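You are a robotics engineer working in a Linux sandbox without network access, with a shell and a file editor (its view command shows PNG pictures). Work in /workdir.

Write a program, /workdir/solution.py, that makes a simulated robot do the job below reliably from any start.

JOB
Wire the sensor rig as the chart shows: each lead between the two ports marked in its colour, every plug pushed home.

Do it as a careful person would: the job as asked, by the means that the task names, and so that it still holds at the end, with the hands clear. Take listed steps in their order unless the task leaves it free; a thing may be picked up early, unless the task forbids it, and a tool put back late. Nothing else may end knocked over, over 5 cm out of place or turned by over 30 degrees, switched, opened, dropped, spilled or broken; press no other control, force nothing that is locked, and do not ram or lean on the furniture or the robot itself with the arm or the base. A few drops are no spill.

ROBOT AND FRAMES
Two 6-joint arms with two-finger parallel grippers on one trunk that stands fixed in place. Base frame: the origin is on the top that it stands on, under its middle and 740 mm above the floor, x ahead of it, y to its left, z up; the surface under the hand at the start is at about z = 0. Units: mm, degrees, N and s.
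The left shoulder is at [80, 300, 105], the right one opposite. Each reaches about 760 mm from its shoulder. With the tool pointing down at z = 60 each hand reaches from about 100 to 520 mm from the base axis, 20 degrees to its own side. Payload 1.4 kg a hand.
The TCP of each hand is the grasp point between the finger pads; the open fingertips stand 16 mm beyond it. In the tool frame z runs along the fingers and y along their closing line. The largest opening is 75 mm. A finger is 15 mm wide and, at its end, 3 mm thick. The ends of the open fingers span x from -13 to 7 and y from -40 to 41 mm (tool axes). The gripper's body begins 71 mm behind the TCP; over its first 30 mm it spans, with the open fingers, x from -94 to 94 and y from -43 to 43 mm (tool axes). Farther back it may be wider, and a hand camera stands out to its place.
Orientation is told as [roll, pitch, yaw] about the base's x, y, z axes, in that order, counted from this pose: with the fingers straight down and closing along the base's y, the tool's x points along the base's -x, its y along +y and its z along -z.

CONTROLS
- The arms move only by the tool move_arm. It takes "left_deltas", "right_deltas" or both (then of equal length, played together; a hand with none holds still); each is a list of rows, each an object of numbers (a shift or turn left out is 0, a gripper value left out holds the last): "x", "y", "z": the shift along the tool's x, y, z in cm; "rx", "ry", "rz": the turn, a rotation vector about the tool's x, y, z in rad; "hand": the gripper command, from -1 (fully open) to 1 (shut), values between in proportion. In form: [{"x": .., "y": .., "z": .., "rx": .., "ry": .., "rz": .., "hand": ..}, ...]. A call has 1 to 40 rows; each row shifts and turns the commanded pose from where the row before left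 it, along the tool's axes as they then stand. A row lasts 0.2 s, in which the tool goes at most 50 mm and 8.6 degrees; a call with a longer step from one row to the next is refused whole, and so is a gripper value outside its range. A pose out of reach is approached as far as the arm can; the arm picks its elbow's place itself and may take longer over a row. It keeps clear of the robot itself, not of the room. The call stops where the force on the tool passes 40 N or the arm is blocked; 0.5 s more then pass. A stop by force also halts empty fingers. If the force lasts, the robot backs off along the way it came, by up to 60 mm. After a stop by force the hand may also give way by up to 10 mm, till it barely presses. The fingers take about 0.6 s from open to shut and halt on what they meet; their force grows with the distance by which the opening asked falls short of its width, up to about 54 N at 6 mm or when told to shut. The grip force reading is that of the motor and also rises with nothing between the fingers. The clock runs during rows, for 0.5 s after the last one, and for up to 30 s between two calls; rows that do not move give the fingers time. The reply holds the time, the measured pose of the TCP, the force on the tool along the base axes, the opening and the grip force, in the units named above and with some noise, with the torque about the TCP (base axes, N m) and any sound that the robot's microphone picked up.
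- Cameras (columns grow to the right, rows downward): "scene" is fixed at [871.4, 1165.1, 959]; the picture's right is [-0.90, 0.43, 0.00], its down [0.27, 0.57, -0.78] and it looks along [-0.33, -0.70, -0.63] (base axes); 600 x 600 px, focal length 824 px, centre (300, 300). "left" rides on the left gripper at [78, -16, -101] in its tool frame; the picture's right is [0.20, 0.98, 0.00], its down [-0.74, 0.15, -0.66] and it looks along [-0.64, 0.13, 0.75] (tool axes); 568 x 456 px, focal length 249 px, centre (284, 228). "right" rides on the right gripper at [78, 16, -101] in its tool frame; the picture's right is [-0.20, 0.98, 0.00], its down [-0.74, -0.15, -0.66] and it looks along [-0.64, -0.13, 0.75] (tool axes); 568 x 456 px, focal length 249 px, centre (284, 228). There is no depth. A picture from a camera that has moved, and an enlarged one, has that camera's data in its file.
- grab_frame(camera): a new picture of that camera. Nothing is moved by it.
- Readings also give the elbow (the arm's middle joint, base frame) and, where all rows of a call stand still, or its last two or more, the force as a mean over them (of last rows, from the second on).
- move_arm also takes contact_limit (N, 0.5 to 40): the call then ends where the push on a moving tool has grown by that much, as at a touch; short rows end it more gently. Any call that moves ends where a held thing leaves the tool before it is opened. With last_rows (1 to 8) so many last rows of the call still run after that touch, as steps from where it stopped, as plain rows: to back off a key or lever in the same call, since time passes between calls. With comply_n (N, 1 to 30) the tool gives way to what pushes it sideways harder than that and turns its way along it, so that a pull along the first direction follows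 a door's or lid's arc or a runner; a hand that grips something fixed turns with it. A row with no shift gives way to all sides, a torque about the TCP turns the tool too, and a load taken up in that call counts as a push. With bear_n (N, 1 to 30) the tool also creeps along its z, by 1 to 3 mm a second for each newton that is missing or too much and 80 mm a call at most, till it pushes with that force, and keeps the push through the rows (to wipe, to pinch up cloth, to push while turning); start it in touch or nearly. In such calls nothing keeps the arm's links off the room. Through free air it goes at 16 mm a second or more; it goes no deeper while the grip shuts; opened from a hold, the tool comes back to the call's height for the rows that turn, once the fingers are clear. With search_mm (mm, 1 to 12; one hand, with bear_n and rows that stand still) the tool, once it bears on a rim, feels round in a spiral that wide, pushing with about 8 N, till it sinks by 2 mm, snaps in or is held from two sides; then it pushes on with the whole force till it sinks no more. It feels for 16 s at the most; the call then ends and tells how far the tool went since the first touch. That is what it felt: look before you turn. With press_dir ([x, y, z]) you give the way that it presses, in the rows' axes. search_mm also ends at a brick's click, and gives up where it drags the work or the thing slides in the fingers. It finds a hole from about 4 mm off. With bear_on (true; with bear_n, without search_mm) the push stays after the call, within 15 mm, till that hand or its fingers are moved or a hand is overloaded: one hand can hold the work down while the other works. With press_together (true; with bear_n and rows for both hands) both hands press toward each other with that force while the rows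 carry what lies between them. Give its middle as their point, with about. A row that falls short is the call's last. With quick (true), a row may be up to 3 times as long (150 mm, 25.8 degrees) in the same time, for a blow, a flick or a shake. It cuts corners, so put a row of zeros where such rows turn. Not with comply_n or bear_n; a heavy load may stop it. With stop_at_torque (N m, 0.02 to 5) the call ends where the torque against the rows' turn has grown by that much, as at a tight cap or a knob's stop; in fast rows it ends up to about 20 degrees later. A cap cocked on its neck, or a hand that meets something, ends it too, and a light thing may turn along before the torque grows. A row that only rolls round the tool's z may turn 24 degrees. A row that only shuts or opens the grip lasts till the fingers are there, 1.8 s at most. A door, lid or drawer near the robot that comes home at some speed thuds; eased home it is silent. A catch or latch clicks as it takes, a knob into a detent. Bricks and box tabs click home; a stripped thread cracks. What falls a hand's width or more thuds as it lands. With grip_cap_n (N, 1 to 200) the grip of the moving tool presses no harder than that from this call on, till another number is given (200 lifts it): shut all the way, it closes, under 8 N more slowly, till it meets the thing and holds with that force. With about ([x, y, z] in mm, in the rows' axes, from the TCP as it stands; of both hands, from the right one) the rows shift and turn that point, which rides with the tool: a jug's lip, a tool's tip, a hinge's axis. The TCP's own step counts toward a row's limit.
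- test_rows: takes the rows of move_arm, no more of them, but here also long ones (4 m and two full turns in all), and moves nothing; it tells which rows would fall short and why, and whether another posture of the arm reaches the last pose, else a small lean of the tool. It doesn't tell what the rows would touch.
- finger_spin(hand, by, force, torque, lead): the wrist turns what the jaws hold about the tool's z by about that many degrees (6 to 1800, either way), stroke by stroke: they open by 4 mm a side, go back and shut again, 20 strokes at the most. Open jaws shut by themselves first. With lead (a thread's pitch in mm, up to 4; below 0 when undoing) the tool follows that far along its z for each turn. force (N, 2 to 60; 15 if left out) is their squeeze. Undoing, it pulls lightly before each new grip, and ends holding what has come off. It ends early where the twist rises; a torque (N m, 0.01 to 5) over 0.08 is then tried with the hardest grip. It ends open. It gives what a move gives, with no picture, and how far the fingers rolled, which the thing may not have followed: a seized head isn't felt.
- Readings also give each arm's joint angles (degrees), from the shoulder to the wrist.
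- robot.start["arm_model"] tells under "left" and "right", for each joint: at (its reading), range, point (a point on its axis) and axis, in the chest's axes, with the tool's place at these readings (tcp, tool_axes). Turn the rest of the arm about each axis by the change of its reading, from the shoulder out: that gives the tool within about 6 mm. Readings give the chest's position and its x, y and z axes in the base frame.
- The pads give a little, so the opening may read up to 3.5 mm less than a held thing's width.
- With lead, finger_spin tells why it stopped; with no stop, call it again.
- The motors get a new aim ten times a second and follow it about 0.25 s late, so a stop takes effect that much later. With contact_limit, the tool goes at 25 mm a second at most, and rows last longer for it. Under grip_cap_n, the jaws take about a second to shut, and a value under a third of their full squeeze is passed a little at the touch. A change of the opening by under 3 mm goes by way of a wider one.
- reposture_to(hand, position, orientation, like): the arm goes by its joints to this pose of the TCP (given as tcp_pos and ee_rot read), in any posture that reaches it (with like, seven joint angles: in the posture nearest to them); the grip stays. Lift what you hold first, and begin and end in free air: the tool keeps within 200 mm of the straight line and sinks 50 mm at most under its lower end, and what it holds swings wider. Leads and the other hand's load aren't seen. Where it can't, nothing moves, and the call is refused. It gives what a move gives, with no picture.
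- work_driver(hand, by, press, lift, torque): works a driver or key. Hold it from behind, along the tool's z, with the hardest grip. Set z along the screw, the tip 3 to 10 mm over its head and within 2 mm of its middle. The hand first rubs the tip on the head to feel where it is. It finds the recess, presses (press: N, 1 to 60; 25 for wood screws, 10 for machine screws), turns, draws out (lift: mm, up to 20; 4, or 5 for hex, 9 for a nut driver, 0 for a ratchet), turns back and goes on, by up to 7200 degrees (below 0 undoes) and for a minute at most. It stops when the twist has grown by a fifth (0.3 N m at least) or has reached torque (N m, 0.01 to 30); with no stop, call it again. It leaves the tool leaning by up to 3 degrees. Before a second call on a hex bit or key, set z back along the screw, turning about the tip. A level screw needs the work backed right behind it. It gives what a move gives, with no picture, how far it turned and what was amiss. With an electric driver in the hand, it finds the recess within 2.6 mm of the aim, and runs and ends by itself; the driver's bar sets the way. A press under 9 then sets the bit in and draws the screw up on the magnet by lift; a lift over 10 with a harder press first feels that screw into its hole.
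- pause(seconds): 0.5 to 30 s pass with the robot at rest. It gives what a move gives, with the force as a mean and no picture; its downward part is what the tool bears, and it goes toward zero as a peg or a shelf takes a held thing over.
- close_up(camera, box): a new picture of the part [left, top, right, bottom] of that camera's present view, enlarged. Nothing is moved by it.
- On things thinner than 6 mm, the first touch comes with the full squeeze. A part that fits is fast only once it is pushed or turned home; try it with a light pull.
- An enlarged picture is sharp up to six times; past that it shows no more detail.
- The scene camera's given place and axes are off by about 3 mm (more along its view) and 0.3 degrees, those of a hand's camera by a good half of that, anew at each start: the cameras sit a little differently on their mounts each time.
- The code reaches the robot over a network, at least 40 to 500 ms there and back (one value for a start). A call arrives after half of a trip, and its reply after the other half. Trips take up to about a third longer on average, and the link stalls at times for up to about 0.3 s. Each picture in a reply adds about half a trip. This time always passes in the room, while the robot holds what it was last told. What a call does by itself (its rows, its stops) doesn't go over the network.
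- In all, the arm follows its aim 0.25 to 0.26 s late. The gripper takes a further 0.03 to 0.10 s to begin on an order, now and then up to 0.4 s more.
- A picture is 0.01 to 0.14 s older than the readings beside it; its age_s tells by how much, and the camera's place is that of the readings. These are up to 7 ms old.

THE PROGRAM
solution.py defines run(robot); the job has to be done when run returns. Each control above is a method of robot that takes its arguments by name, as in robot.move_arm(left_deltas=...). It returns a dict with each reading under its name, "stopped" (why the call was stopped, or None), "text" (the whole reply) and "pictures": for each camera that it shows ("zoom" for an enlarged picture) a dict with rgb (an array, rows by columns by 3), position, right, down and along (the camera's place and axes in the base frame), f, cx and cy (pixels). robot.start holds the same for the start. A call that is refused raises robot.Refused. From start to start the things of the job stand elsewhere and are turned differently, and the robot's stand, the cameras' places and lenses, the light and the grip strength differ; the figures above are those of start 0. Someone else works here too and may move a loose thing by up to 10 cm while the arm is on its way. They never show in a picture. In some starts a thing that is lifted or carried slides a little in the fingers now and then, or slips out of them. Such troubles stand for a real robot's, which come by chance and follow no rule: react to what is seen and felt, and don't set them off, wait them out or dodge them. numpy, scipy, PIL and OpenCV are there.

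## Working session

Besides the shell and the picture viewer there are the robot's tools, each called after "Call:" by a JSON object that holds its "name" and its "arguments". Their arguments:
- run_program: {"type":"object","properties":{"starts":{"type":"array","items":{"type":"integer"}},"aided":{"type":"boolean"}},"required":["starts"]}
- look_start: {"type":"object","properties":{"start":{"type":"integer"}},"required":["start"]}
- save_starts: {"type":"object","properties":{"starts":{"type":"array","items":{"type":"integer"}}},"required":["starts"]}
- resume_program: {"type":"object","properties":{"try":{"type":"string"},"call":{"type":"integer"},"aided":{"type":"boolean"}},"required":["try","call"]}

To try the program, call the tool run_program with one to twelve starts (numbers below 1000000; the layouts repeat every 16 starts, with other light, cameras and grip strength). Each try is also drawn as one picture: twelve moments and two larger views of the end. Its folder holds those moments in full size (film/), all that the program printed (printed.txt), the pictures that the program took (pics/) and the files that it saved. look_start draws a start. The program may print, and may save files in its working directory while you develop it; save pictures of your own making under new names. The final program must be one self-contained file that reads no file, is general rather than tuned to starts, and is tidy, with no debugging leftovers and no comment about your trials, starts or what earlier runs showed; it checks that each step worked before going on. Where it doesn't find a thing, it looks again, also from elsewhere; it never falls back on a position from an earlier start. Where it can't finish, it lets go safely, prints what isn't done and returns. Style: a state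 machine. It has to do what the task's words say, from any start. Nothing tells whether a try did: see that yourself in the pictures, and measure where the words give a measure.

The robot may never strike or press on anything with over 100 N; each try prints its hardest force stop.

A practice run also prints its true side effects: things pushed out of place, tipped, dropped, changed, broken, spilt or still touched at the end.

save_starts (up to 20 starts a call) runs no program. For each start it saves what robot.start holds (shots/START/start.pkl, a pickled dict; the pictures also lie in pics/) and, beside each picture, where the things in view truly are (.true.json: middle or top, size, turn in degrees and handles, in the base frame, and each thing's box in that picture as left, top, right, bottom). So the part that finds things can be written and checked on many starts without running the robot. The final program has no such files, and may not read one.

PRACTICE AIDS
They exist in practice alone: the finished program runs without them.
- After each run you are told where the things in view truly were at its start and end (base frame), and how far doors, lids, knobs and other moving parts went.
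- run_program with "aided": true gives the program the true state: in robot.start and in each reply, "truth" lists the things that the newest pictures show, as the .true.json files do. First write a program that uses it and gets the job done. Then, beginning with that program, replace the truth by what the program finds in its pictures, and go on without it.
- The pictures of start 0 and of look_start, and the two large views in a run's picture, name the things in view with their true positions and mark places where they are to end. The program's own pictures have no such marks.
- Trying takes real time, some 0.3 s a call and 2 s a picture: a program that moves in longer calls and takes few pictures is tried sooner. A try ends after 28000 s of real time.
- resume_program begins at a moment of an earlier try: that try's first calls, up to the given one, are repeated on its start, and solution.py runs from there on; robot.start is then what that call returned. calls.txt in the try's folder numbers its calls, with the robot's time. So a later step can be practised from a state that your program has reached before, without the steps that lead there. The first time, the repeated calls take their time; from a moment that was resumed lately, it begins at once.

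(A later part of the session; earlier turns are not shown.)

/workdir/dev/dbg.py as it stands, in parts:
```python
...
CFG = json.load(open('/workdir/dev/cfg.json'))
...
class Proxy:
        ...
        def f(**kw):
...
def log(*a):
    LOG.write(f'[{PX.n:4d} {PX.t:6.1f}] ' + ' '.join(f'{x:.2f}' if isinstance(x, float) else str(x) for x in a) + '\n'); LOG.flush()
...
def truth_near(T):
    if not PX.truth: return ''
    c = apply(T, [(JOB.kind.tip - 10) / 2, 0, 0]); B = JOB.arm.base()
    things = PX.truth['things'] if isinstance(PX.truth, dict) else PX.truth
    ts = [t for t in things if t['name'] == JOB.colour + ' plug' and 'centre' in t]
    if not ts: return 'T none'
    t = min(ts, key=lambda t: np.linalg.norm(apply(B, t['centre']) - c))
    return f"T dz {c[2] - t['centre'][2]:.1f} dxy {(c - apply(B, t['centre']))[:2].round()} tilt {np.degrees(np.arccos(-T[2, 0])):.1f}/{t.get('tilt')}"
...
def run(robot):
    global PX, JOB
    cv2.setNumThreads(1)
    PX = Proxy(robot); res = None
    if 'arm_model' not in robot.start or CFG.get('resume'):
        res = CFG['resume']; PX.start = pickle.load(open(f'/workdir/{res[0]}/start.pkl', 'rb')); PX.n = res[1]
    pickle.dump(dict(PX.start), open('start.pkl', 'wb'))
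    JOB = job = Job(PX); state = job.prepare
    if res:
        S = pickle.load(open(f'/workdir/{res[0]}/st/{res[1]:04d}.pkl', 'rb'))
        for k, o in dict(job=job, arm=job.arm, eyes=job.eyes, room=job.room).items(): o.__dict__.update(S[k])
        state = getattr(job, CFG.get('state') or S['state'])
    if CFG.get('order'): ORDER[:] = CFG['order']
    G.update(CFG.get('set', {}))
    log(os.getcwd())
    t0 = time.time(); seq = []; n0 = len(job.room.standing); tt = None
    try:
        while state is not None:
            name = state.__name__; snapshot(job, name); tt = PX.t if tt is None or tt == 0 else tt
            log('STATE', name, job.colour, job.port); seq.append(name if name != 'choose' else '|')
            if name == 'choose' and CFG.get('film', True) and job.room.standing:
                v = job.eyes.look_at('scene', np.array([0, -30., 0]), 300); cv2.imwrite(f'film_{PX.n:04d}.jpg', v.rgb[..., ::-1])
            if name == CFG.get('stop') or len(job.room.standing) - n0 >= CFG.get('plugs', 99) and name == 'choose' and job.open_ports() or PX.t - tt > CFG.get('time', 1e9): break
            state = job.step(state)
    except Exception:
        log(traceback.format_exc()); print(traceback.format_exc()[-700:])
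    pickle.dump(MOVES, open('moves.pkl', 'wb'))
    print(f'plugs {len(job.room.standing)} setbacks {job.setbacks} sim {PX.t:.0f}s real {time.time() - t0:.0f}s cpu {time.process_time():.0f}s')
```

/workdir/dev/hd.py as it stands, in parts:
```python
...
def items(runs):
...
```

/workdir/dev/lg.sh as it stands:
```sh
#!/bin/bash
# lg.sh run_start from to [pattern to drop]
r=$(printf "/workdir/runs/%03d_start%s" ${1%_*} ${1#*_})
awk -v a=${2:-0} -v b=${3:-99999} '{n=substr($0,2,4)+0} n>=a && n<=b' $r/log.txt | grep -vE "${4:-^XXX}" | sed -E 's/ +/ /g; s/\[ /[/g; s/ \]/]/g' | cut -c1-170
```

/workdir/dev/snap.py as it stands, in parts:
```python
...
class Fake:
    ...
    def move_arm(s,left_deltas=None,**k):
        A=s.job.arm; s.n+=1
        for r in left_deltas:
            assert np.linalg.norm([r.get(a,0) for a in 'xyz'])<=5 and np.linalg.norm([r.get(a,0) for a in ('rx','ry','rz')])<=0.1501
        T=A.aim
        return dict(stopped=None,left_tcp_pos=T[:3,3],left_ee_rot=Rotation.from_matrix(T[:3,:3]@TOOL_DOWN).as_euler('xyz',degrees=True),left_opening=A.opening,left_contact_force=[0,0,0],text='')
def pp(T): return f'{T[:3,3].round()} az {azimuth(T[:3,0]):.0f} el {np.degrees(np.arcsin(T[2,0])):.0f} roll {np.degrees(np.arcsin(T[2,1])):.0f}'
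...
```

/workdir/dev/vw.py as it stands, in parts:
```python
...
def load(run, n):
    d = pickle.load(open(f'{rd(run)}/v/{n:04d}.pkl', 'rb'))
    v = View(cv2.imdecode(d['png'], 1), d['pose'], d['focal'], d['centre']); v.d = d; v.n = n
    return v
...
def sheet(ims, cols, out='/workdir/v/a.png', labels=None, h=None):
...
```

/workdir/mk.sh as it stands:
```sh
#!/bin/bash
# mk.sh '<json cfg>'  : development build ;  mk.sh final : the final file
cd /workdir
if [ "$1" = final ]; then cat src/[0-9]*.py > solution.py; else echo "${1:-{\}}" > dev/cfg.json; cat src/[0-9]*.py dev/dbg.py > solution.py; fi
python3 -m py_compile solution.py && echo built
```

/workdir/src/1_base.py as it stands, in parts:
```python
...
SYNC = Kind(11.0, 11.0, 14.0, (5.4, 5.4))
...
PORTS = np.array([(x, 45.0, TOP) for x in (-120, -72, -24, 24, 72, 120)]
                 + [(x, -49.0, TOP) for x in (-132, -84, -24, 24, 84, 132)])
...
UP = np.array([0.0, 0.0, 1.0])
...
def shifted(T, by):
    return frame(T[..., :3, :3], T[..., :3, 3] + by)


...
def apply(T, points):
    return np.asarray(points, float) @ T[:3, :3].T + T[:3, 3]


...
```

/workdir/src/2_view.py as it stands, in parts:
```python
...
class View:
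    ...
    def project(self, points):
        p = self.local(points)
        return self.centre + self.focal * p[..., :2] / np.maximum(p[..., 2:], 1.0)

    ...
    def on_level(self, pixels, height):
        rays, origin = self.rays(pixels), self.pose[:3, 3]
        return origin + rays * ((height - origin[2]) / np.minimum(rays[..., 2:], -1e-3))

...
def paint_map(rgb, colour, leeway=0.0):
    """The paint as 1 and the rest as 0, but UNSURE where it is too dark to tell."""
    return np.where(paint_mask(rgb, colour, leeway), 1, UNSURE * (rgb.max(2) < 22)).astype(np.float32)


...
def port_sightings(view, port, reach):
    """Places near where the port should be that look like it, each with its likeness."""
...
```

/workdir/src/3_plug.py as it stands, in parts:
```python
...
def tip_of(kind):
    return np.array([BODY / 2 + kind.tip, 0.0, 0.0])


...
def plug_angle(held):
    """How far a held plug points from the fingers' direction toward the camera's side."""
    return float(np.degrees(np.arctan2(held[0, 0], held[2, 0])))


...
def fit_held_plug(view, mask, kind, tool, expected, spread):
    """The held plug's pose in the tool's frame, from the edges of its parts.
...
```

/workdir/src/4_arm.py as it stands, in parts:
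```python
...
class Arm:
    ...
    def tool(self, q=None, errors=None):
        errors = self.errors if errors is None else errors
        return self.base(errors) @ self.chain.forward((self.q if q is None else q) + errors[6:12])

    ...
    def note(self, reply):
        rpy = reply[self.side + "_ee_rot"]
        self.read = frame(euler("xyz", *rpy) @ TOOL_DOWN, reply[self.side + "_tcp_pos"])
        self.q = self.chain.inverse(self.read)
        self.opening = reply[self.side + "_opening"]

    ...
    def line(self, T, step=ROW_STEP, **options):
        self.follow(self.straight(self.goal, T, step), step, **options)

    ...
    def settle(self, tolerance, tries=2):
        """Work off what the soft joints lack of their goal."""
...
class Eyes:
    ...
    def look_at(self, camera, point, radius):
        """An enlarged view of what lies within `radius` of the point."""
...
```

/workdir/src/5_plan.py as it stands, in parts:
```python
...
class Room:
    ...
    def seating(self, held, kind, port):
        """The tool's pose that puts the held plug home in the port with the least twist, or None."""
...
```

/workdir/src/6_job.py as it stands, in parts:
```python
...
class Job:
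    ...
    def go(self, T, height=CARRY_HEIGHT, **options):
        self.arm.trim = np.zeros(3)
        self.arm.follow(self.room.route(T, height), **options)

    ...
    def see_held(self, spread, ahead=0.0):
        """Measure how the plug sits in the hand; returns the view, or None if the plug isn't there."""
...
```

View /workdir/v/a.png

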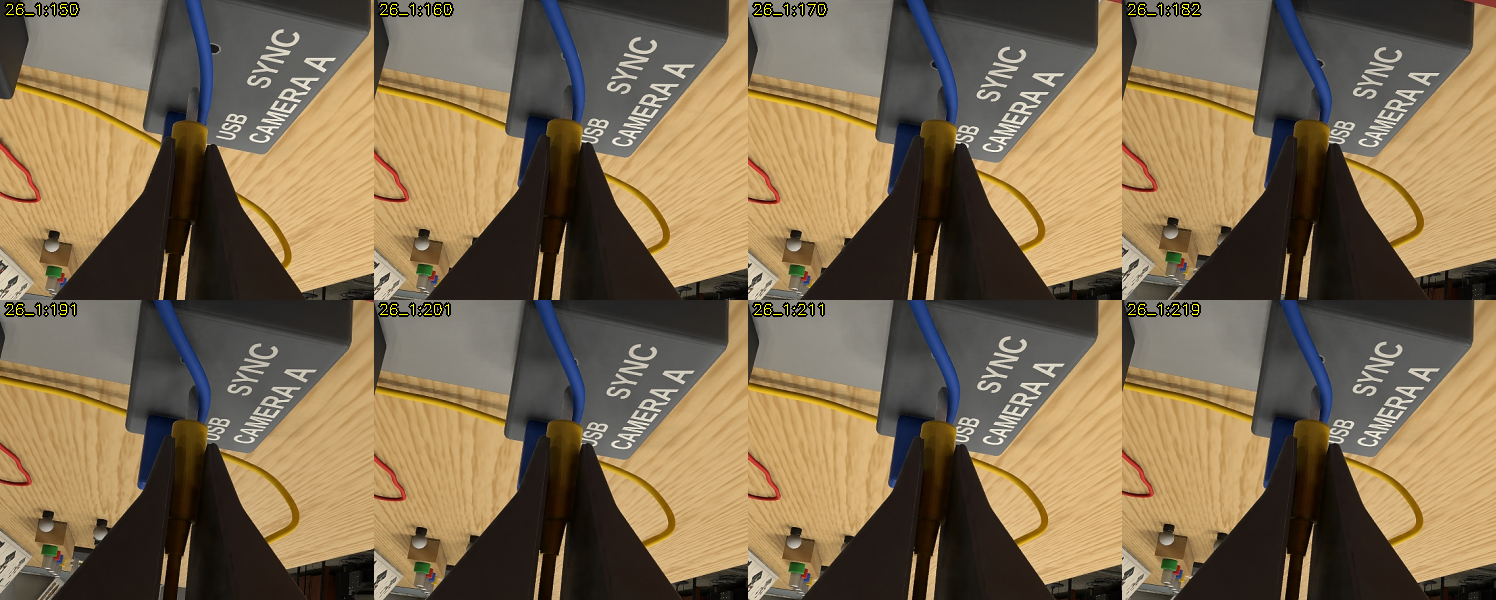

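```bash
cd /workdir; python3 - <<'EOF'
p='dev/dbg.py'; s=open(p).read()
s=s.replace("""        S = pickle.load(open(f'/workdir/{res[0]}/st/{res[1]:04d}.pkl', 'rb'))
""","""        k = max(int(f[:4]) for f in os.listdir(f'/workdir/{res[0]}/st') if int(f[:4]) <= res[1])
        S = pickle.load(open(f'/workdir/{res[0]}/st/{k:04d}.pkl', 'rb'))
""").replace("for k, o in dict(job=job, arm=job.arm, eyes=job.eyes, room=job.room).items(): o.__dict__.update(S[k])","for key, o in dict(job=job, arm=job.arm, eyes=job.eyes, room=job.room).items(): o.__dict__.update(S[key])\n        if k != res[1]: job.arm.note(robot.start); job.arm.aim, job.arm.goal = job.arm.read, job.arm.q")
s=s.replace("    log(os.getcwd())\n","""    log(os.getcwd())
    if CFG.get('exp'):
        try: exec(open('/workdir/dev/' + CFG['exp']).read(), dict(G, job=job, arm=job.arm, robot=PX, PX=PX))
        except Exception: print(traceback.format_exc()[-900:])
        return
""")
open(p,'w').write(s)
EOF
cat > dev/x1.py <<'EOF'
v=job.eyes.look_at('scene',PORTS[7]+20*UP,110); v=job.eyes.look_at('left',PORTS[7],50)
th=PX.truth['things'] if isinstance(PX.truth,dict) else PX.truth
for t in th:
    if t['name'] in('yellow plug','blue plug'): print(t)
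EOF
./mk.sh '{"resume":["runs/026_start1",179],"exp":"x1.py"}'
```

```text
built
```

Call:
{"name": "resume_program", "arguments": {"try": "runs/026_start1", "call": 179, "aided": true}}

```text
start 1: the program ran to its end; ended at 271 s after 2 calls; force stops 0; side effects: yellow lead a is still touched; blue lead is still touched; yellow lead is still touched; picture: runs/027_start1/film.png
truly, at the start (base frame, mm): blue lead middle [522.0, 567.0, 3.0]; blue plug middle [433.0, 490.0, 5.0], turned -39.0 degrees; blue plug middle [464.0, 465.0, 5.0], turned -39.0 degrees; yellow lead middle [633.0, 482.0, 3.0]; yellow plug middle [554.0, 392.0, 6.0], turned -32.0 degrees; yellow plug middle [588.0, 371.0, 6.0], turned -32.0 degrees; red lead middle [680.0, 386.0, 3.0]; red plug middle [590.0, 310.0, 6.0], turned -40.0 degrees; red plug middle [620.0, 284.0, 6.0], turned -40.0 degrees; green lead middle [9.0, -6.0, 3.0]; green plug middle [93.0, 91.0, 7.0], turned -50.0 degrees; green plug middle [119.0, 60.0, 7.0], turned -50.0 degrees; purple lead middle [89.0, -43.0, 3.0]; purple plug middle [186.0, 32.0, 5.0], turned -57.0 degrees; purple plug middle [195.0, -8.0, 5.0], turned -55.0 degrees; orange lead middle [145.0, -126.0, 3.0]
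truly, at the end (base frame, mm): blue lead middle [385.0, 209.0, 71.0]; blue plug middle [388.0, 145.0, 56.0], turned -45.0 degrees; blue plug middle [430.0, 321.0, 56.0], turned -46.0 degrees; yellow lead middle [449.0, 358.0, 56.0]; yellow plug middle [391.0, 287.0, 67.0], turned -35.0 degrees; yellow plug middle [559.0, 272.0, 6.0], turned 37.0 degrees; red lead middle [680.0, 386.0, 3.0]; red plug middle [592.0, 308.0, 6.0], turned -36.0 degrees; red plug middle [620.0, 284.0, 6.0], turned -40.0 degrees; green lead middle [9.0, -6.0, 3.0]; green plug middle [93.0, 91.0, 7.0], turned -50.0 degrees; green plug middle [119.0, 60.0, 7.0], turned -50.0 degrees; purple lead middle [89.0, -43.0, 3.0]; purple plug middle [186.0, 32.0, 5.0], turned -57.0 degrees; purple plug middle [195.0, -8.0, 5.0], turned -55.0 degrees; orange lead middle [145.0, -126.0, 3.0]
{'name': 'blue plug', 'centre': [388.0, 145.0, 56.0], 'size': [17.0, 10.0, 49.0], 'yaw': -45.0, 'tilt': 1, 'foot_top_z': [31.0, 81.0]}
{'name': 'blue plug', 'centre': [430.0, 321.0, 56.0], 'size': [17.0, 10.0, 49.0], 'yaw': -46.0, 'tilt': 4, 'foot_top_z': [31.0, 81.0]}
{'name': 'yellow plug', 'centre': [391.0, 287.0, 67.0], 'size': [11.0, 11.0, 54.0], 'yaw': -35.0, 'tilt': 1, 'foot_top_z': [40.0, 94.0]}
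{'name': 'yellow plug', 'centre': [559.0, 272.0, 6.0], 'size': [11.0, 11.0, 54.0], 'yaw': 37.0, 'tilt': 90, 'foot_top_z': [-2.0, 13.0]}
```

```bash
cd /workdir; sed -n '172,182p' runs/026_start1/calls.txt; cat runs/027_start1/calls.txt | tail -4; cd dev; python3 vw.py 2 500 27_1:0-999
```

```text
172 261.9 s move_arm
173 262.7 s move_arm
174 263.6 s move_arm
175 265.1 s move_arm
176 266.8 s move_arm
177 268.9 s move_arm
178 270.8 s move_arm
179 272.6 s move_arm
180 274.3 s move_arm
181 275.6 s move_arm
182 275.8 s close_up
178 268.5 s move_arm
179 270.4 s move_arm
180 270.6 s close_up
181 270.9 s close_up
```

View /workdir/v/a.png

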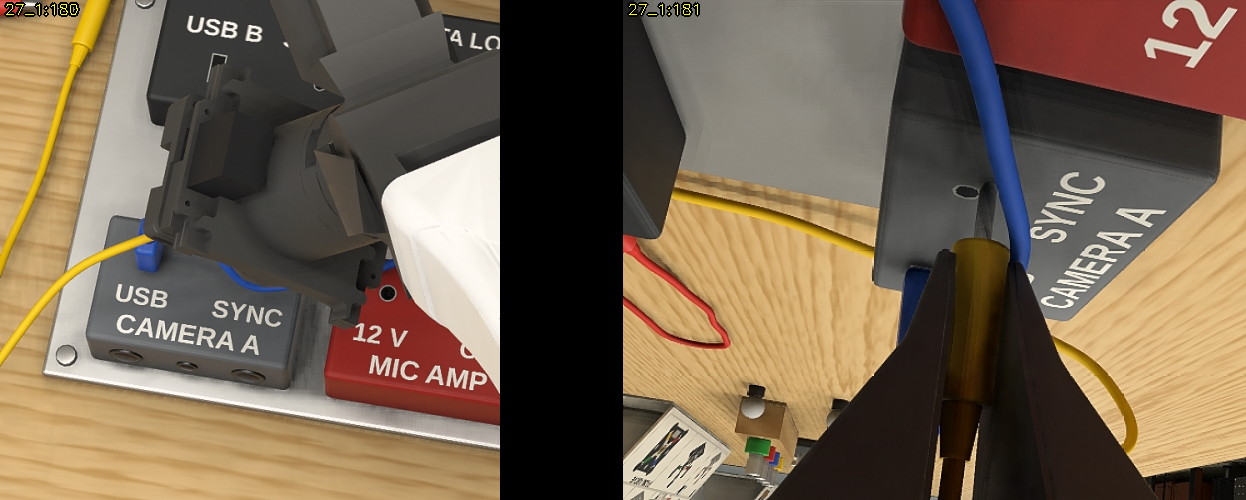

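```bash
cd /workdir/dev; cat > t_a.py <<'EOF'
from snap import *
v=load('27_1',181); d=v.d; held=load('26_1',182).d['held']
print(apply(d['tool']@held,tip_of(SYNC)), pp(d['tool']))
f=fit_held_plug(v,paint_map(v.rgb,'yellow',10),SYNC,d['tool'],held,np.array([5,3,2,1.])); print(f.quality,plug_angle(f.pose),apply(f.pose,tip_of(SYNC)),apply(held,tip_of(SYNC)))
for z in (36,40): 
    PORTS[:,2]=z; print(z,port_sightings(v,7,10))
print(v.on_level(v.project(apply(d['tool']@f.pose,tip_of(SYNC))),36))
EOF
python3 t_a.py
```

```text
[-77.61 -58.19  24.2 ] [-72. -58.  60.] az -1 el -34 roll 1
1.0 40.01521883878863 [17.   -0.26 27.28] [15.75 -0.39 32.6 ]
36 []
40 []
[-59.42 -56.14  36.  ]
```

```bash
cd /workdir; cat > dev/x1.py <<'EOF'
import re
arm.stand = shifted(arm.stand, 4*UP); job.eyes.scene_pose = shifted(job.eyes.scene_pose, 4*UP)
kind, port = job.kind, job.port
home = job.room.seating(job.held, kind, port)
hover = shifted(home, (kind.tip + 10) * UP); job.go(hover, hover[2, 3] + 45, rest=1)
for dx, dy in [(0,0),(3,0),(-3,0),(0,3),(0,-3),(5,0),(-2,-2)]:
    job.see_held((5,3,2,.7),16)
    home = shifted(job.room.seating(job.held, kind, port), [dx,dy,0])
    arm.line(shifted(home, (kind.tip + 4) * UP), 8.0); arm.settle(0.8, 2)
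    t=PX.t
    r = robot.move_arm(left_deltas=[{"x":0.0}], bear_n=16, search_mm=6, press_dir=(-arm.tool()[2,:3]).tolist())
    arm.note(r); arm.aim, arm.goal, arm.trim = arm.read, arm.q, np.zeros(3)
    extra={k:v for k,v in r.items() if k not in PX.start and k!='truth'}
    print((dx,dy), round(PX.t-t,1), extra, r['stopped'], apply(arm.tool()@job.held, tip_of(kind))-PORTS[port])
    job.eyes.look_at('left',PORTS[port],45); print('   ',truth_near(arm.tool()@job.held), [t['centre'] for t in PX.truth['things'] if t['name']==job.colour+' plug'][:1] if isinstance(PX.truth,dict) else [t['centre'] for t in PX.truth if t['name']==job.colour+' plug'])
    arm.line(shifted(home, (kind.tip + 25) * UP), 10.0); arm.line(shifted(home, (kind.tip + 10) * UP), 10.0, rest=1)
EOF
./mk.sh '{"resume":["runs/026_start1",148],"exp":"x1.py"}'
```

```text
built
```

Call:
{"name": "resume_program", "arguments": {"try": "runs/026_start1", "call": 148, "aided": true}}

```text
start 1: the program ran to its end; ended at 395 s after 57 calls; force stops 0; side effects: yellow lead a is still touched; yellow lead is still touched; picture: runs/028_start1/film.png
truly, at the start (base frame, mm): blue lead middle [522.0, 567.0, 3.0]; blue plug middle [433.0, 490.0, 5.0], turned -39.0 degrees; blue plug middle [464.0, 465.0, 5.0], turned -39.0 degrees; yellow lead middle [633.0, 482.0, 3.0]; yellow plug middle [554.0, 392.0, 6.0], turned -32.0 degrees; yellow plug middle [588.0, 371.0, 6.0], turned -32.0 degrees; red lead middle [680.0, 386.0, 3.0]; red plug middle [590.0, 310.0, 6.0], turned -40.0 degrees; red plug middle [620.0, 284.0, 6.0], turned -40.0 degrees; green lead middle [9.0, -6.0, 3.0]; green plug middle [93.0, 91.0, 7.0], turned -50.0 degrees; green plug middle [119.0, 60.0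, 7.0], turned -50.0 degrees; purple lead middle [89.0, -43.0, 3.0]; purple plug middle [186.0, 32.0, 5.0], turned -57.0 degrees; purple plug middle [195.0, -8.0, 5.0], turned -55.0 degrees; orange lead middle [145.0, -126.0, 3.0]
truly, at the end (base frame, mm): blue lead middle [380.0, 214.0, 72.0]; blue plug middle [387.0, 145.0, 56.0], turned -45.0 degrees; blue plug middle [430.0, 320.0, 56.0], turned -45.0 degrees; yellow lead middle [438.0, 352.0, 44.0]; yellow plug middle [377.0, 285.0, 67.0], turned -37.0 degrees; yellow plug middle [559.0, 271.0, 6.0], turned 43.0 degrees; red lead middle [680.0, 386.0, 3.0]; red plug middle [592.0, 308.0, 6.0], turned -36.0 degrees; red plug middle [620.0, 284.0, 6.0], turned -40.0 degrees; green lead middle [9.0, -6.0, 3.0]; green plug middle [93.0, 91.0, 7.0], turned -50.0 degrees; green plug middle [119.0, 60.0, 7.0], turned -50.0 degrees; purple lead middle [89.0, -43.0, 3.0]; purple plug middle [186.0, 32.0, 5.0], turned -57.0 degrees; purple plug middle [195.0, -8.0, 5.0], turned -55.0 degrees; orange lead middle [145.0, -126.0, 3.0]
1, 0.06], "left joints allow a turn about the tool's z of": [180.0, -60.0], 'the left tool went since the first touch': [-0.6, -1.7, -8.6], 'stopped in row 1 (left hand)': 'it sank and bears again, or is held from two sides; the commanded pose is now the measured one'} stopped in row 1 (left hand): it sank and bears again, or is held from two sides; the commanded pose is now the measured one [ 1.6  1.1 -9.8]
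    T dz 0.1 dxy [-14.   6.] tilt 1.7/3 [[399.0, 287.0, 57.0], [559.0, 272.0, 6.0]]
(3, 0) 18.5 {'left_mean force': [-3.4, -1.33, 9.89], 'right_mean force': [-0.22, 0.48, 0.37], "left joints allow a turn about the tool's z of": [180.0, -60.0], 'the left tool went since the first touch': [0.5, -1.5, -3.3]} None [  3.1   3.  -11.1]
    T dz -1.2 dxy [-12.   8.] tilt 2.1/2 [[398.0, 287.0, 57.0], [559.0, 272.0, 6.0]]
(-3, 0) 16.8 {'left_mean force': [-2.35, -0.77, 9.82], 'right_mean force': [-0.17, 0.35, 0.24], "left joints allow a turn about the tool's z of": [190.0, -60.0], 'the left tool went since the first touch': [-1.3, -0.3, -1.0]} None [ 4.2  9.5 -2. ]
    T dz -1.9 dxy [-13.   7.] tilt 7.9/8 [[399.0, 282.0, 67.0], [559.0, 272.0, 6.0]]
(0, 3) 16.9 {'left_mean force': [-0.95, -0.39, 10.12], 'right_mean force': [-0.2, 0.25, 0.2], "left joints allow a turn about the tool's z of": [180.0, -60.0], 'the left tool went since the first touch': [-1.6, -0.3, -0.3]} None [13.4 -9.  -2.4]
    T dz -2.3 dxy [-14.   6.] tilt 0.1/1 [[383.0, 286.0, 67.0], [559.0, 272.0, 6.0]]
(0, -3) 16.9 {'left_mean force': [-0.95, -0.9, 10.08], 'right_mean force': [-0.11, 0.25, 0.1], "left joints allow a turn about the tool's z of": [180.0, -60.0], 'the left tool went since the first touch': [-1.5, -0.3, -0.2]} None [ 19.8 -10.6  -2.1]
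    T dz -2.3 dxy [-15.   6.] tilt 0.6/2 [[377.0, 282.0, 67.0], [559.0, 272.0, 6.0]]
(5, 0) 16.9 {'left_mean force': [-1.7, -0.78, 10.12], 'right_mean force': [-0.13, 0.22, 0.12], "left joints allow a turn about the tool's z of": [190.0, -60.0], 'the left tool went since the first touch': [-1.4, -0.4, -0.4]} None [ 21.9 -16.7  -2.3]
    T dz -2.4 dxy [-14.   6.] tilt 0.9/3 [[371.0, 285.0, 67.0], [558.0, 271.0, 6.0]]
(-2, -2) 16.9 {'left_mean force': [-2.0, -1.06, 10.29], 'right_mean force': [-0.05, 0.19, 0.06], "left joints allow a turn about the tool's z of": [190.0, -60.0], 'the left tool went since the first touch': [-1.0, -1.0, -0.3]} None [ 24.3 -13.4  -1.6]
    T dz -1.5 dxy [-12.   7.] tilt 1.1/1 [[373.0, 283.0, 67.0], [559.0, 271.0, 6.0]]
```

```bash
cd /workdir; head -c 700 runs/028_start1/printed.txt; echo; dev/lg.sh 28_1 0 999 'learn|ports' | sed -E 's/ roll -?[0-9]+//; s/ o [0-9.]+//' | head -36; cd dev; python3 vw.py 5 240 28_1:150-185
```

```text
(0, 0) 11.4 {'left_mean force': [-4.0, -2.02, 9.88], 'right_mean force': [-0.01, 0.01, 0.06], "left joints allow a turn about the tool's z of": [180.0, -60.0], 'the left tool went since the first touch': [-0.6, -1.7, -8.6], 'stopped in row 1 (left hand)': 'it sank and bears again, or is held from two sides; the commanded pose is now the measured one'} stopped in row 1 (left hand): it sank and bears again, or is held from two sides; the commanded pose is now the measured one [ 1.6  1.1 -9.8]
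    T dz 0.1 dxy [-14.   6.] tilt 1.7/3 [[399.0, 287.0, 57.0], [559.0, 272.0, 6.0]]
(3, 0) 18.5 {'left_mean force': [-3.4, -1.33, 9.89], 'right_mean force': [-0.22, 0.48, 0.37], "left joints allow a turn 
[148 0.0] /workdir/runs/028_start1
[149 232.7] move [-79.9 -49.4 85.5] az -0 el -32 err [-1.8 3.5 3.7] 1.2deg tip [-85.9 -44.7 53.7]
[150 232.7] held v150 q 0.83 phi 32>33.3 c [-0.3 -0.3 3.] tip [15.6 -0.3 27.3] (0.7s) T dz -0.3 dxy [-14. 7.] tilt 1.5/4
[151 234.8] move [-82.1 -49.3 75.3] az -0 el -33 err [-0.5 3.4 2.8] 1.0deg tip [-84.5 -45. 46.7]
[152 235.7] move [-82.1 -49.3 75.3] az -0 el -33 err [-0.5 1.8 -0.2] 0.9deg tip [-84.5 -46.7 43.7]
[153 236.6] move [-82.1 -49.3 75.3] az -0 el -33 err [-0.3 0.6 -1.6] 0.6deg tip [-84.3 -48. 42.3]
[154 248.0] STOPPED stopped in row 1 (left hand): it sank and bears again, or is held from two sides; the commanded pose is now the measured one
[156 249.8] move [-82.1 -49.3 96.3] az -0 el -33 err [-0. 1.1 -3.] 0.2deg tip [-83.9 -47.9 61.9]
[157 251.1] move [-82.1 -49.3 81.3] az -0 el -33 err [-0.2 1.8 1.1] 0.6deg tip [-84.3 -46.9 51.]
[158 251.1] held v158 q 0.67 phi 33>33.5 c [-0.2 -0.3 2.9] tip [15.8 -0.3 27.1] (0.7s) T dz 0.0 dxy [-13. 7.] tilt 0.4/3
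[159 253.0] move [-79.2 -49.3 75.2] az -0 el -34 err [-0.7 1.9 1.5] 0.7deg tip [-81.6 -46.7 45.4]
[160 253.9] move [-79.2 -49.3 75.2] az -0 el -34 err [-0.6 1. -0.4] 0.6deg tip [-81.6 -47.7 43.5]
[161 254.7] move [-79.2 -49.3 75.2] az -0 el -34 err [-0.5 0.5 -0.9] 0.5deg tip [-81.4 -48.2 43.]
[164 275.1] move [-79.2 -49.3 96.2] az -0 el -34 err [2.5 5.8 -21.] 2.1deg tip [-77.6 -42.4 43.9]
[165 276.3] move [-79.2 -49.3 81.2] az -0 el -34 err [1.8 7.1 -10.7] 2.0deg tip [-78.5 -41.1 39.2]
[166 276.3] held v166 q 1.00 phi 34>36.2 c [-0.4 -0.4 3.2] tip [16.7 -0.4 26.6] (0.7s) T dz -0.6 dxy [-14. 7.] tilt 4.2/4
[167 278.4] move [-84.8 -49.4 75.3] az -0 el -36 err [7.1 6.9 -4.8] 2.6deg tip [-78.7 -41.4 39.1]
[168 279.3] move [-84.8 -49.4 75.3] az -0 el -36 err [7. 6.9 -4.7] 2.5deg tip [-78.8 -41.3 39.2]
[169 280.2] move [-84.8 -49.4 75.3] az -0 el -36 err [7. 6.9 -4.7] 2.5deg tip [-78.8 -41.3 39.2]
[172 298.8] move [-84.8 -49.4 96.3] az -0 el -36 err [15. -7.7 -25.2] 5.7deg tip [-69.3 -58. 39.7]
[173 300.0] move [-84.8 -49.4 81.3] az -0 el -36 err [15.8 -7.8 -10.8] 5.1deg tip [-68.8 -57.8 39.1]
[174 300.0] held v174 q 0.83 phi 36>34.8 c [-1.3 -0.1 4.7] tip [15.3 -0.1 28.5] (0.6s) T dz -1.7 dxy [-15. 6.] tilt 3.7/5
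[175 301.9] move [-80.3 -46.1 76.] az -0 el -35 err [12.3 -10. -5.9] 4.2deg tip [-69.9 -57. 37.9]
[176 302.8] move [-80.3 -46.1 76.] az -0 el -35 err [12.1 -10. -5.9] 4.1deg tip [-70.1 -57. 37.9]
[177 303.6] move [-80.3 -46.1 76.] az -0 el -35 err [12.1 -9.9 -5.8] 4.1deg tip [-70.2 -56.9 38.]
[180 322.3] move [-80.3 -46.1 97.] az -0 el -35 err [16.6 -12.1 -25.6] 6.8deg tip [-64.3 -60.2 39.1]
[181 323.5] move [-80.3 -46.1 82.] az -0 el -35 err [17.6 -11.6 -11.6] 6.3deg tip [-63.4 -59.4 38.2]
[182 323.5] held v182 q 0.33 phi 35>41.8 c [-1.6 -0.2 5.] tip [17.7 -0.2 26.6] (0.7s) T dz -2.1 dxy [-15. 6.] tilt 12.8/8
[183 325.7] move [-80.3 -52.1 76.] az -0 el -35 err [17.6 -6.9 -5.3] 4.8deg tip [-64.1 -59.9 38.4]
[184 326.6] move [-80.3 -52.1 76.] az -0 el -35 err [17.6 -6.9 -5.3] 4.8deg tip [-64.1 -59.9 38.4]
[185 327.4] move [-80.3 -52.1 76.] az -0 el -35 err [17.5 -6.8 -5.3] 4.8deg tip [-64.2 -59.8 38.4]
[188 346.1] move [-80.3 -52.1 97.] az -0 el -35 err [16.7 -13.3 -25.4] 7.1deg tip [-64. -67.4 39.3]
[189 347.4] move [-80.3 -52.1 82.] az -0 el -35 err [17. -13.2 -11.4] 6.2deg tip [-64. -66.8 38.3]
[190 347.4] held v190 q 0.82 phi 35>39.2 c [-1.3 -0.3 4.5] tip [17. -0.3 27.] (0.6s) T dz -1.6 dxy [-15. 7.] tilt 10.2/8
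[191 349.4] move [-75.2 -49.3 75.6] az -0 el -39 err [14.8 -15.4 -5.6] 5.7deg tip [-62. -66.4 38.2]
[192 350.3] move [-75.2 -49.3 75.6] az -0 el -39 err [14.8 -15.4 -5.6] 5.7deg tip [-62. -66.4 38.2]
```

View /workdir/v/a.png

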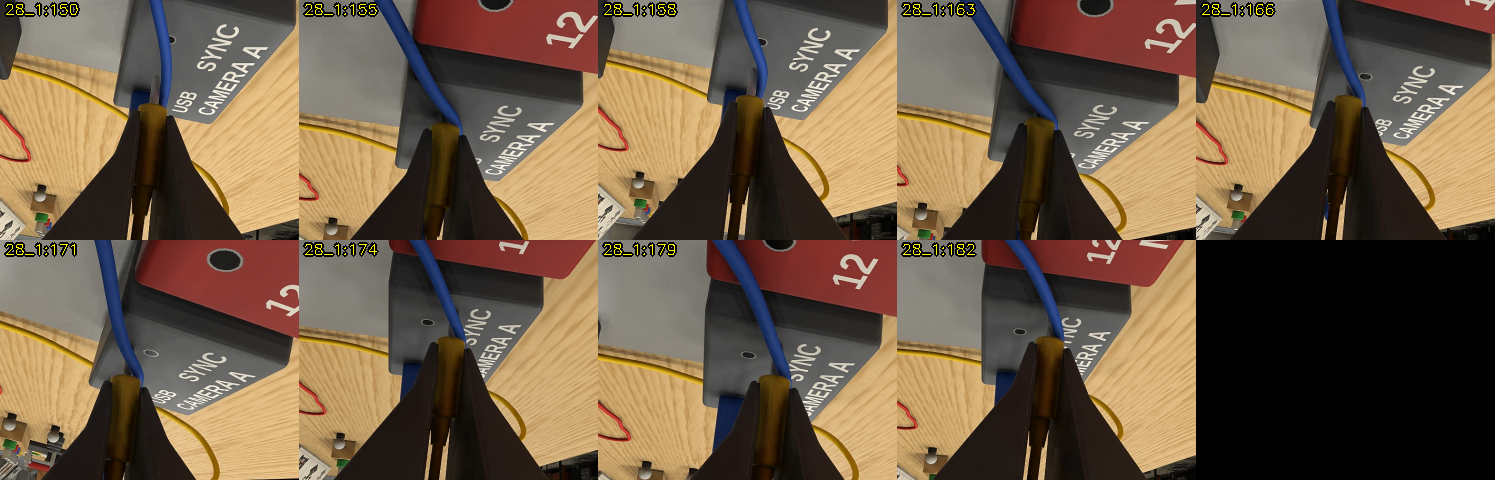

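```bash
cd /workdir/dev; python3 - <<'EOF'
from vw import *
fs=sorted(glob.glob('/workdir/runs/020_start3/film_*.jpg'))[-1:]+sorted(glob.glob('/workdir/runs/026_start1/film_*.jpg'))+sorted(glob.glob('/workdir/runs/026_start5/film_*.jpg'))
fs+=['/workdir/runs/020_start3/film/'+sorted(os.listdir('/workdir/runs/020_start3/film'))[-1],'/workdir/runs/026_start1/film/'+sorted(os.listdir('/workdir/runs/026_start1/film'))[7]]
print(fs); sheet([cv2.imread(f)[...,::-1] for f in fs],3,h=480)
EOF
```

```text
['/workdir/runs/020_start3/film_0113.jpg', '/workdir/runs/026_start1/film_0071.jpg', '/workdir/runs/026_start1/film_0118.jpg', '/workdir/runs/026_start5/film_0129.jpg', '/workdir/runs/020_start3/film/11_295s.png', '/workdir/runs/026_start1/film/07_171s.png']
```

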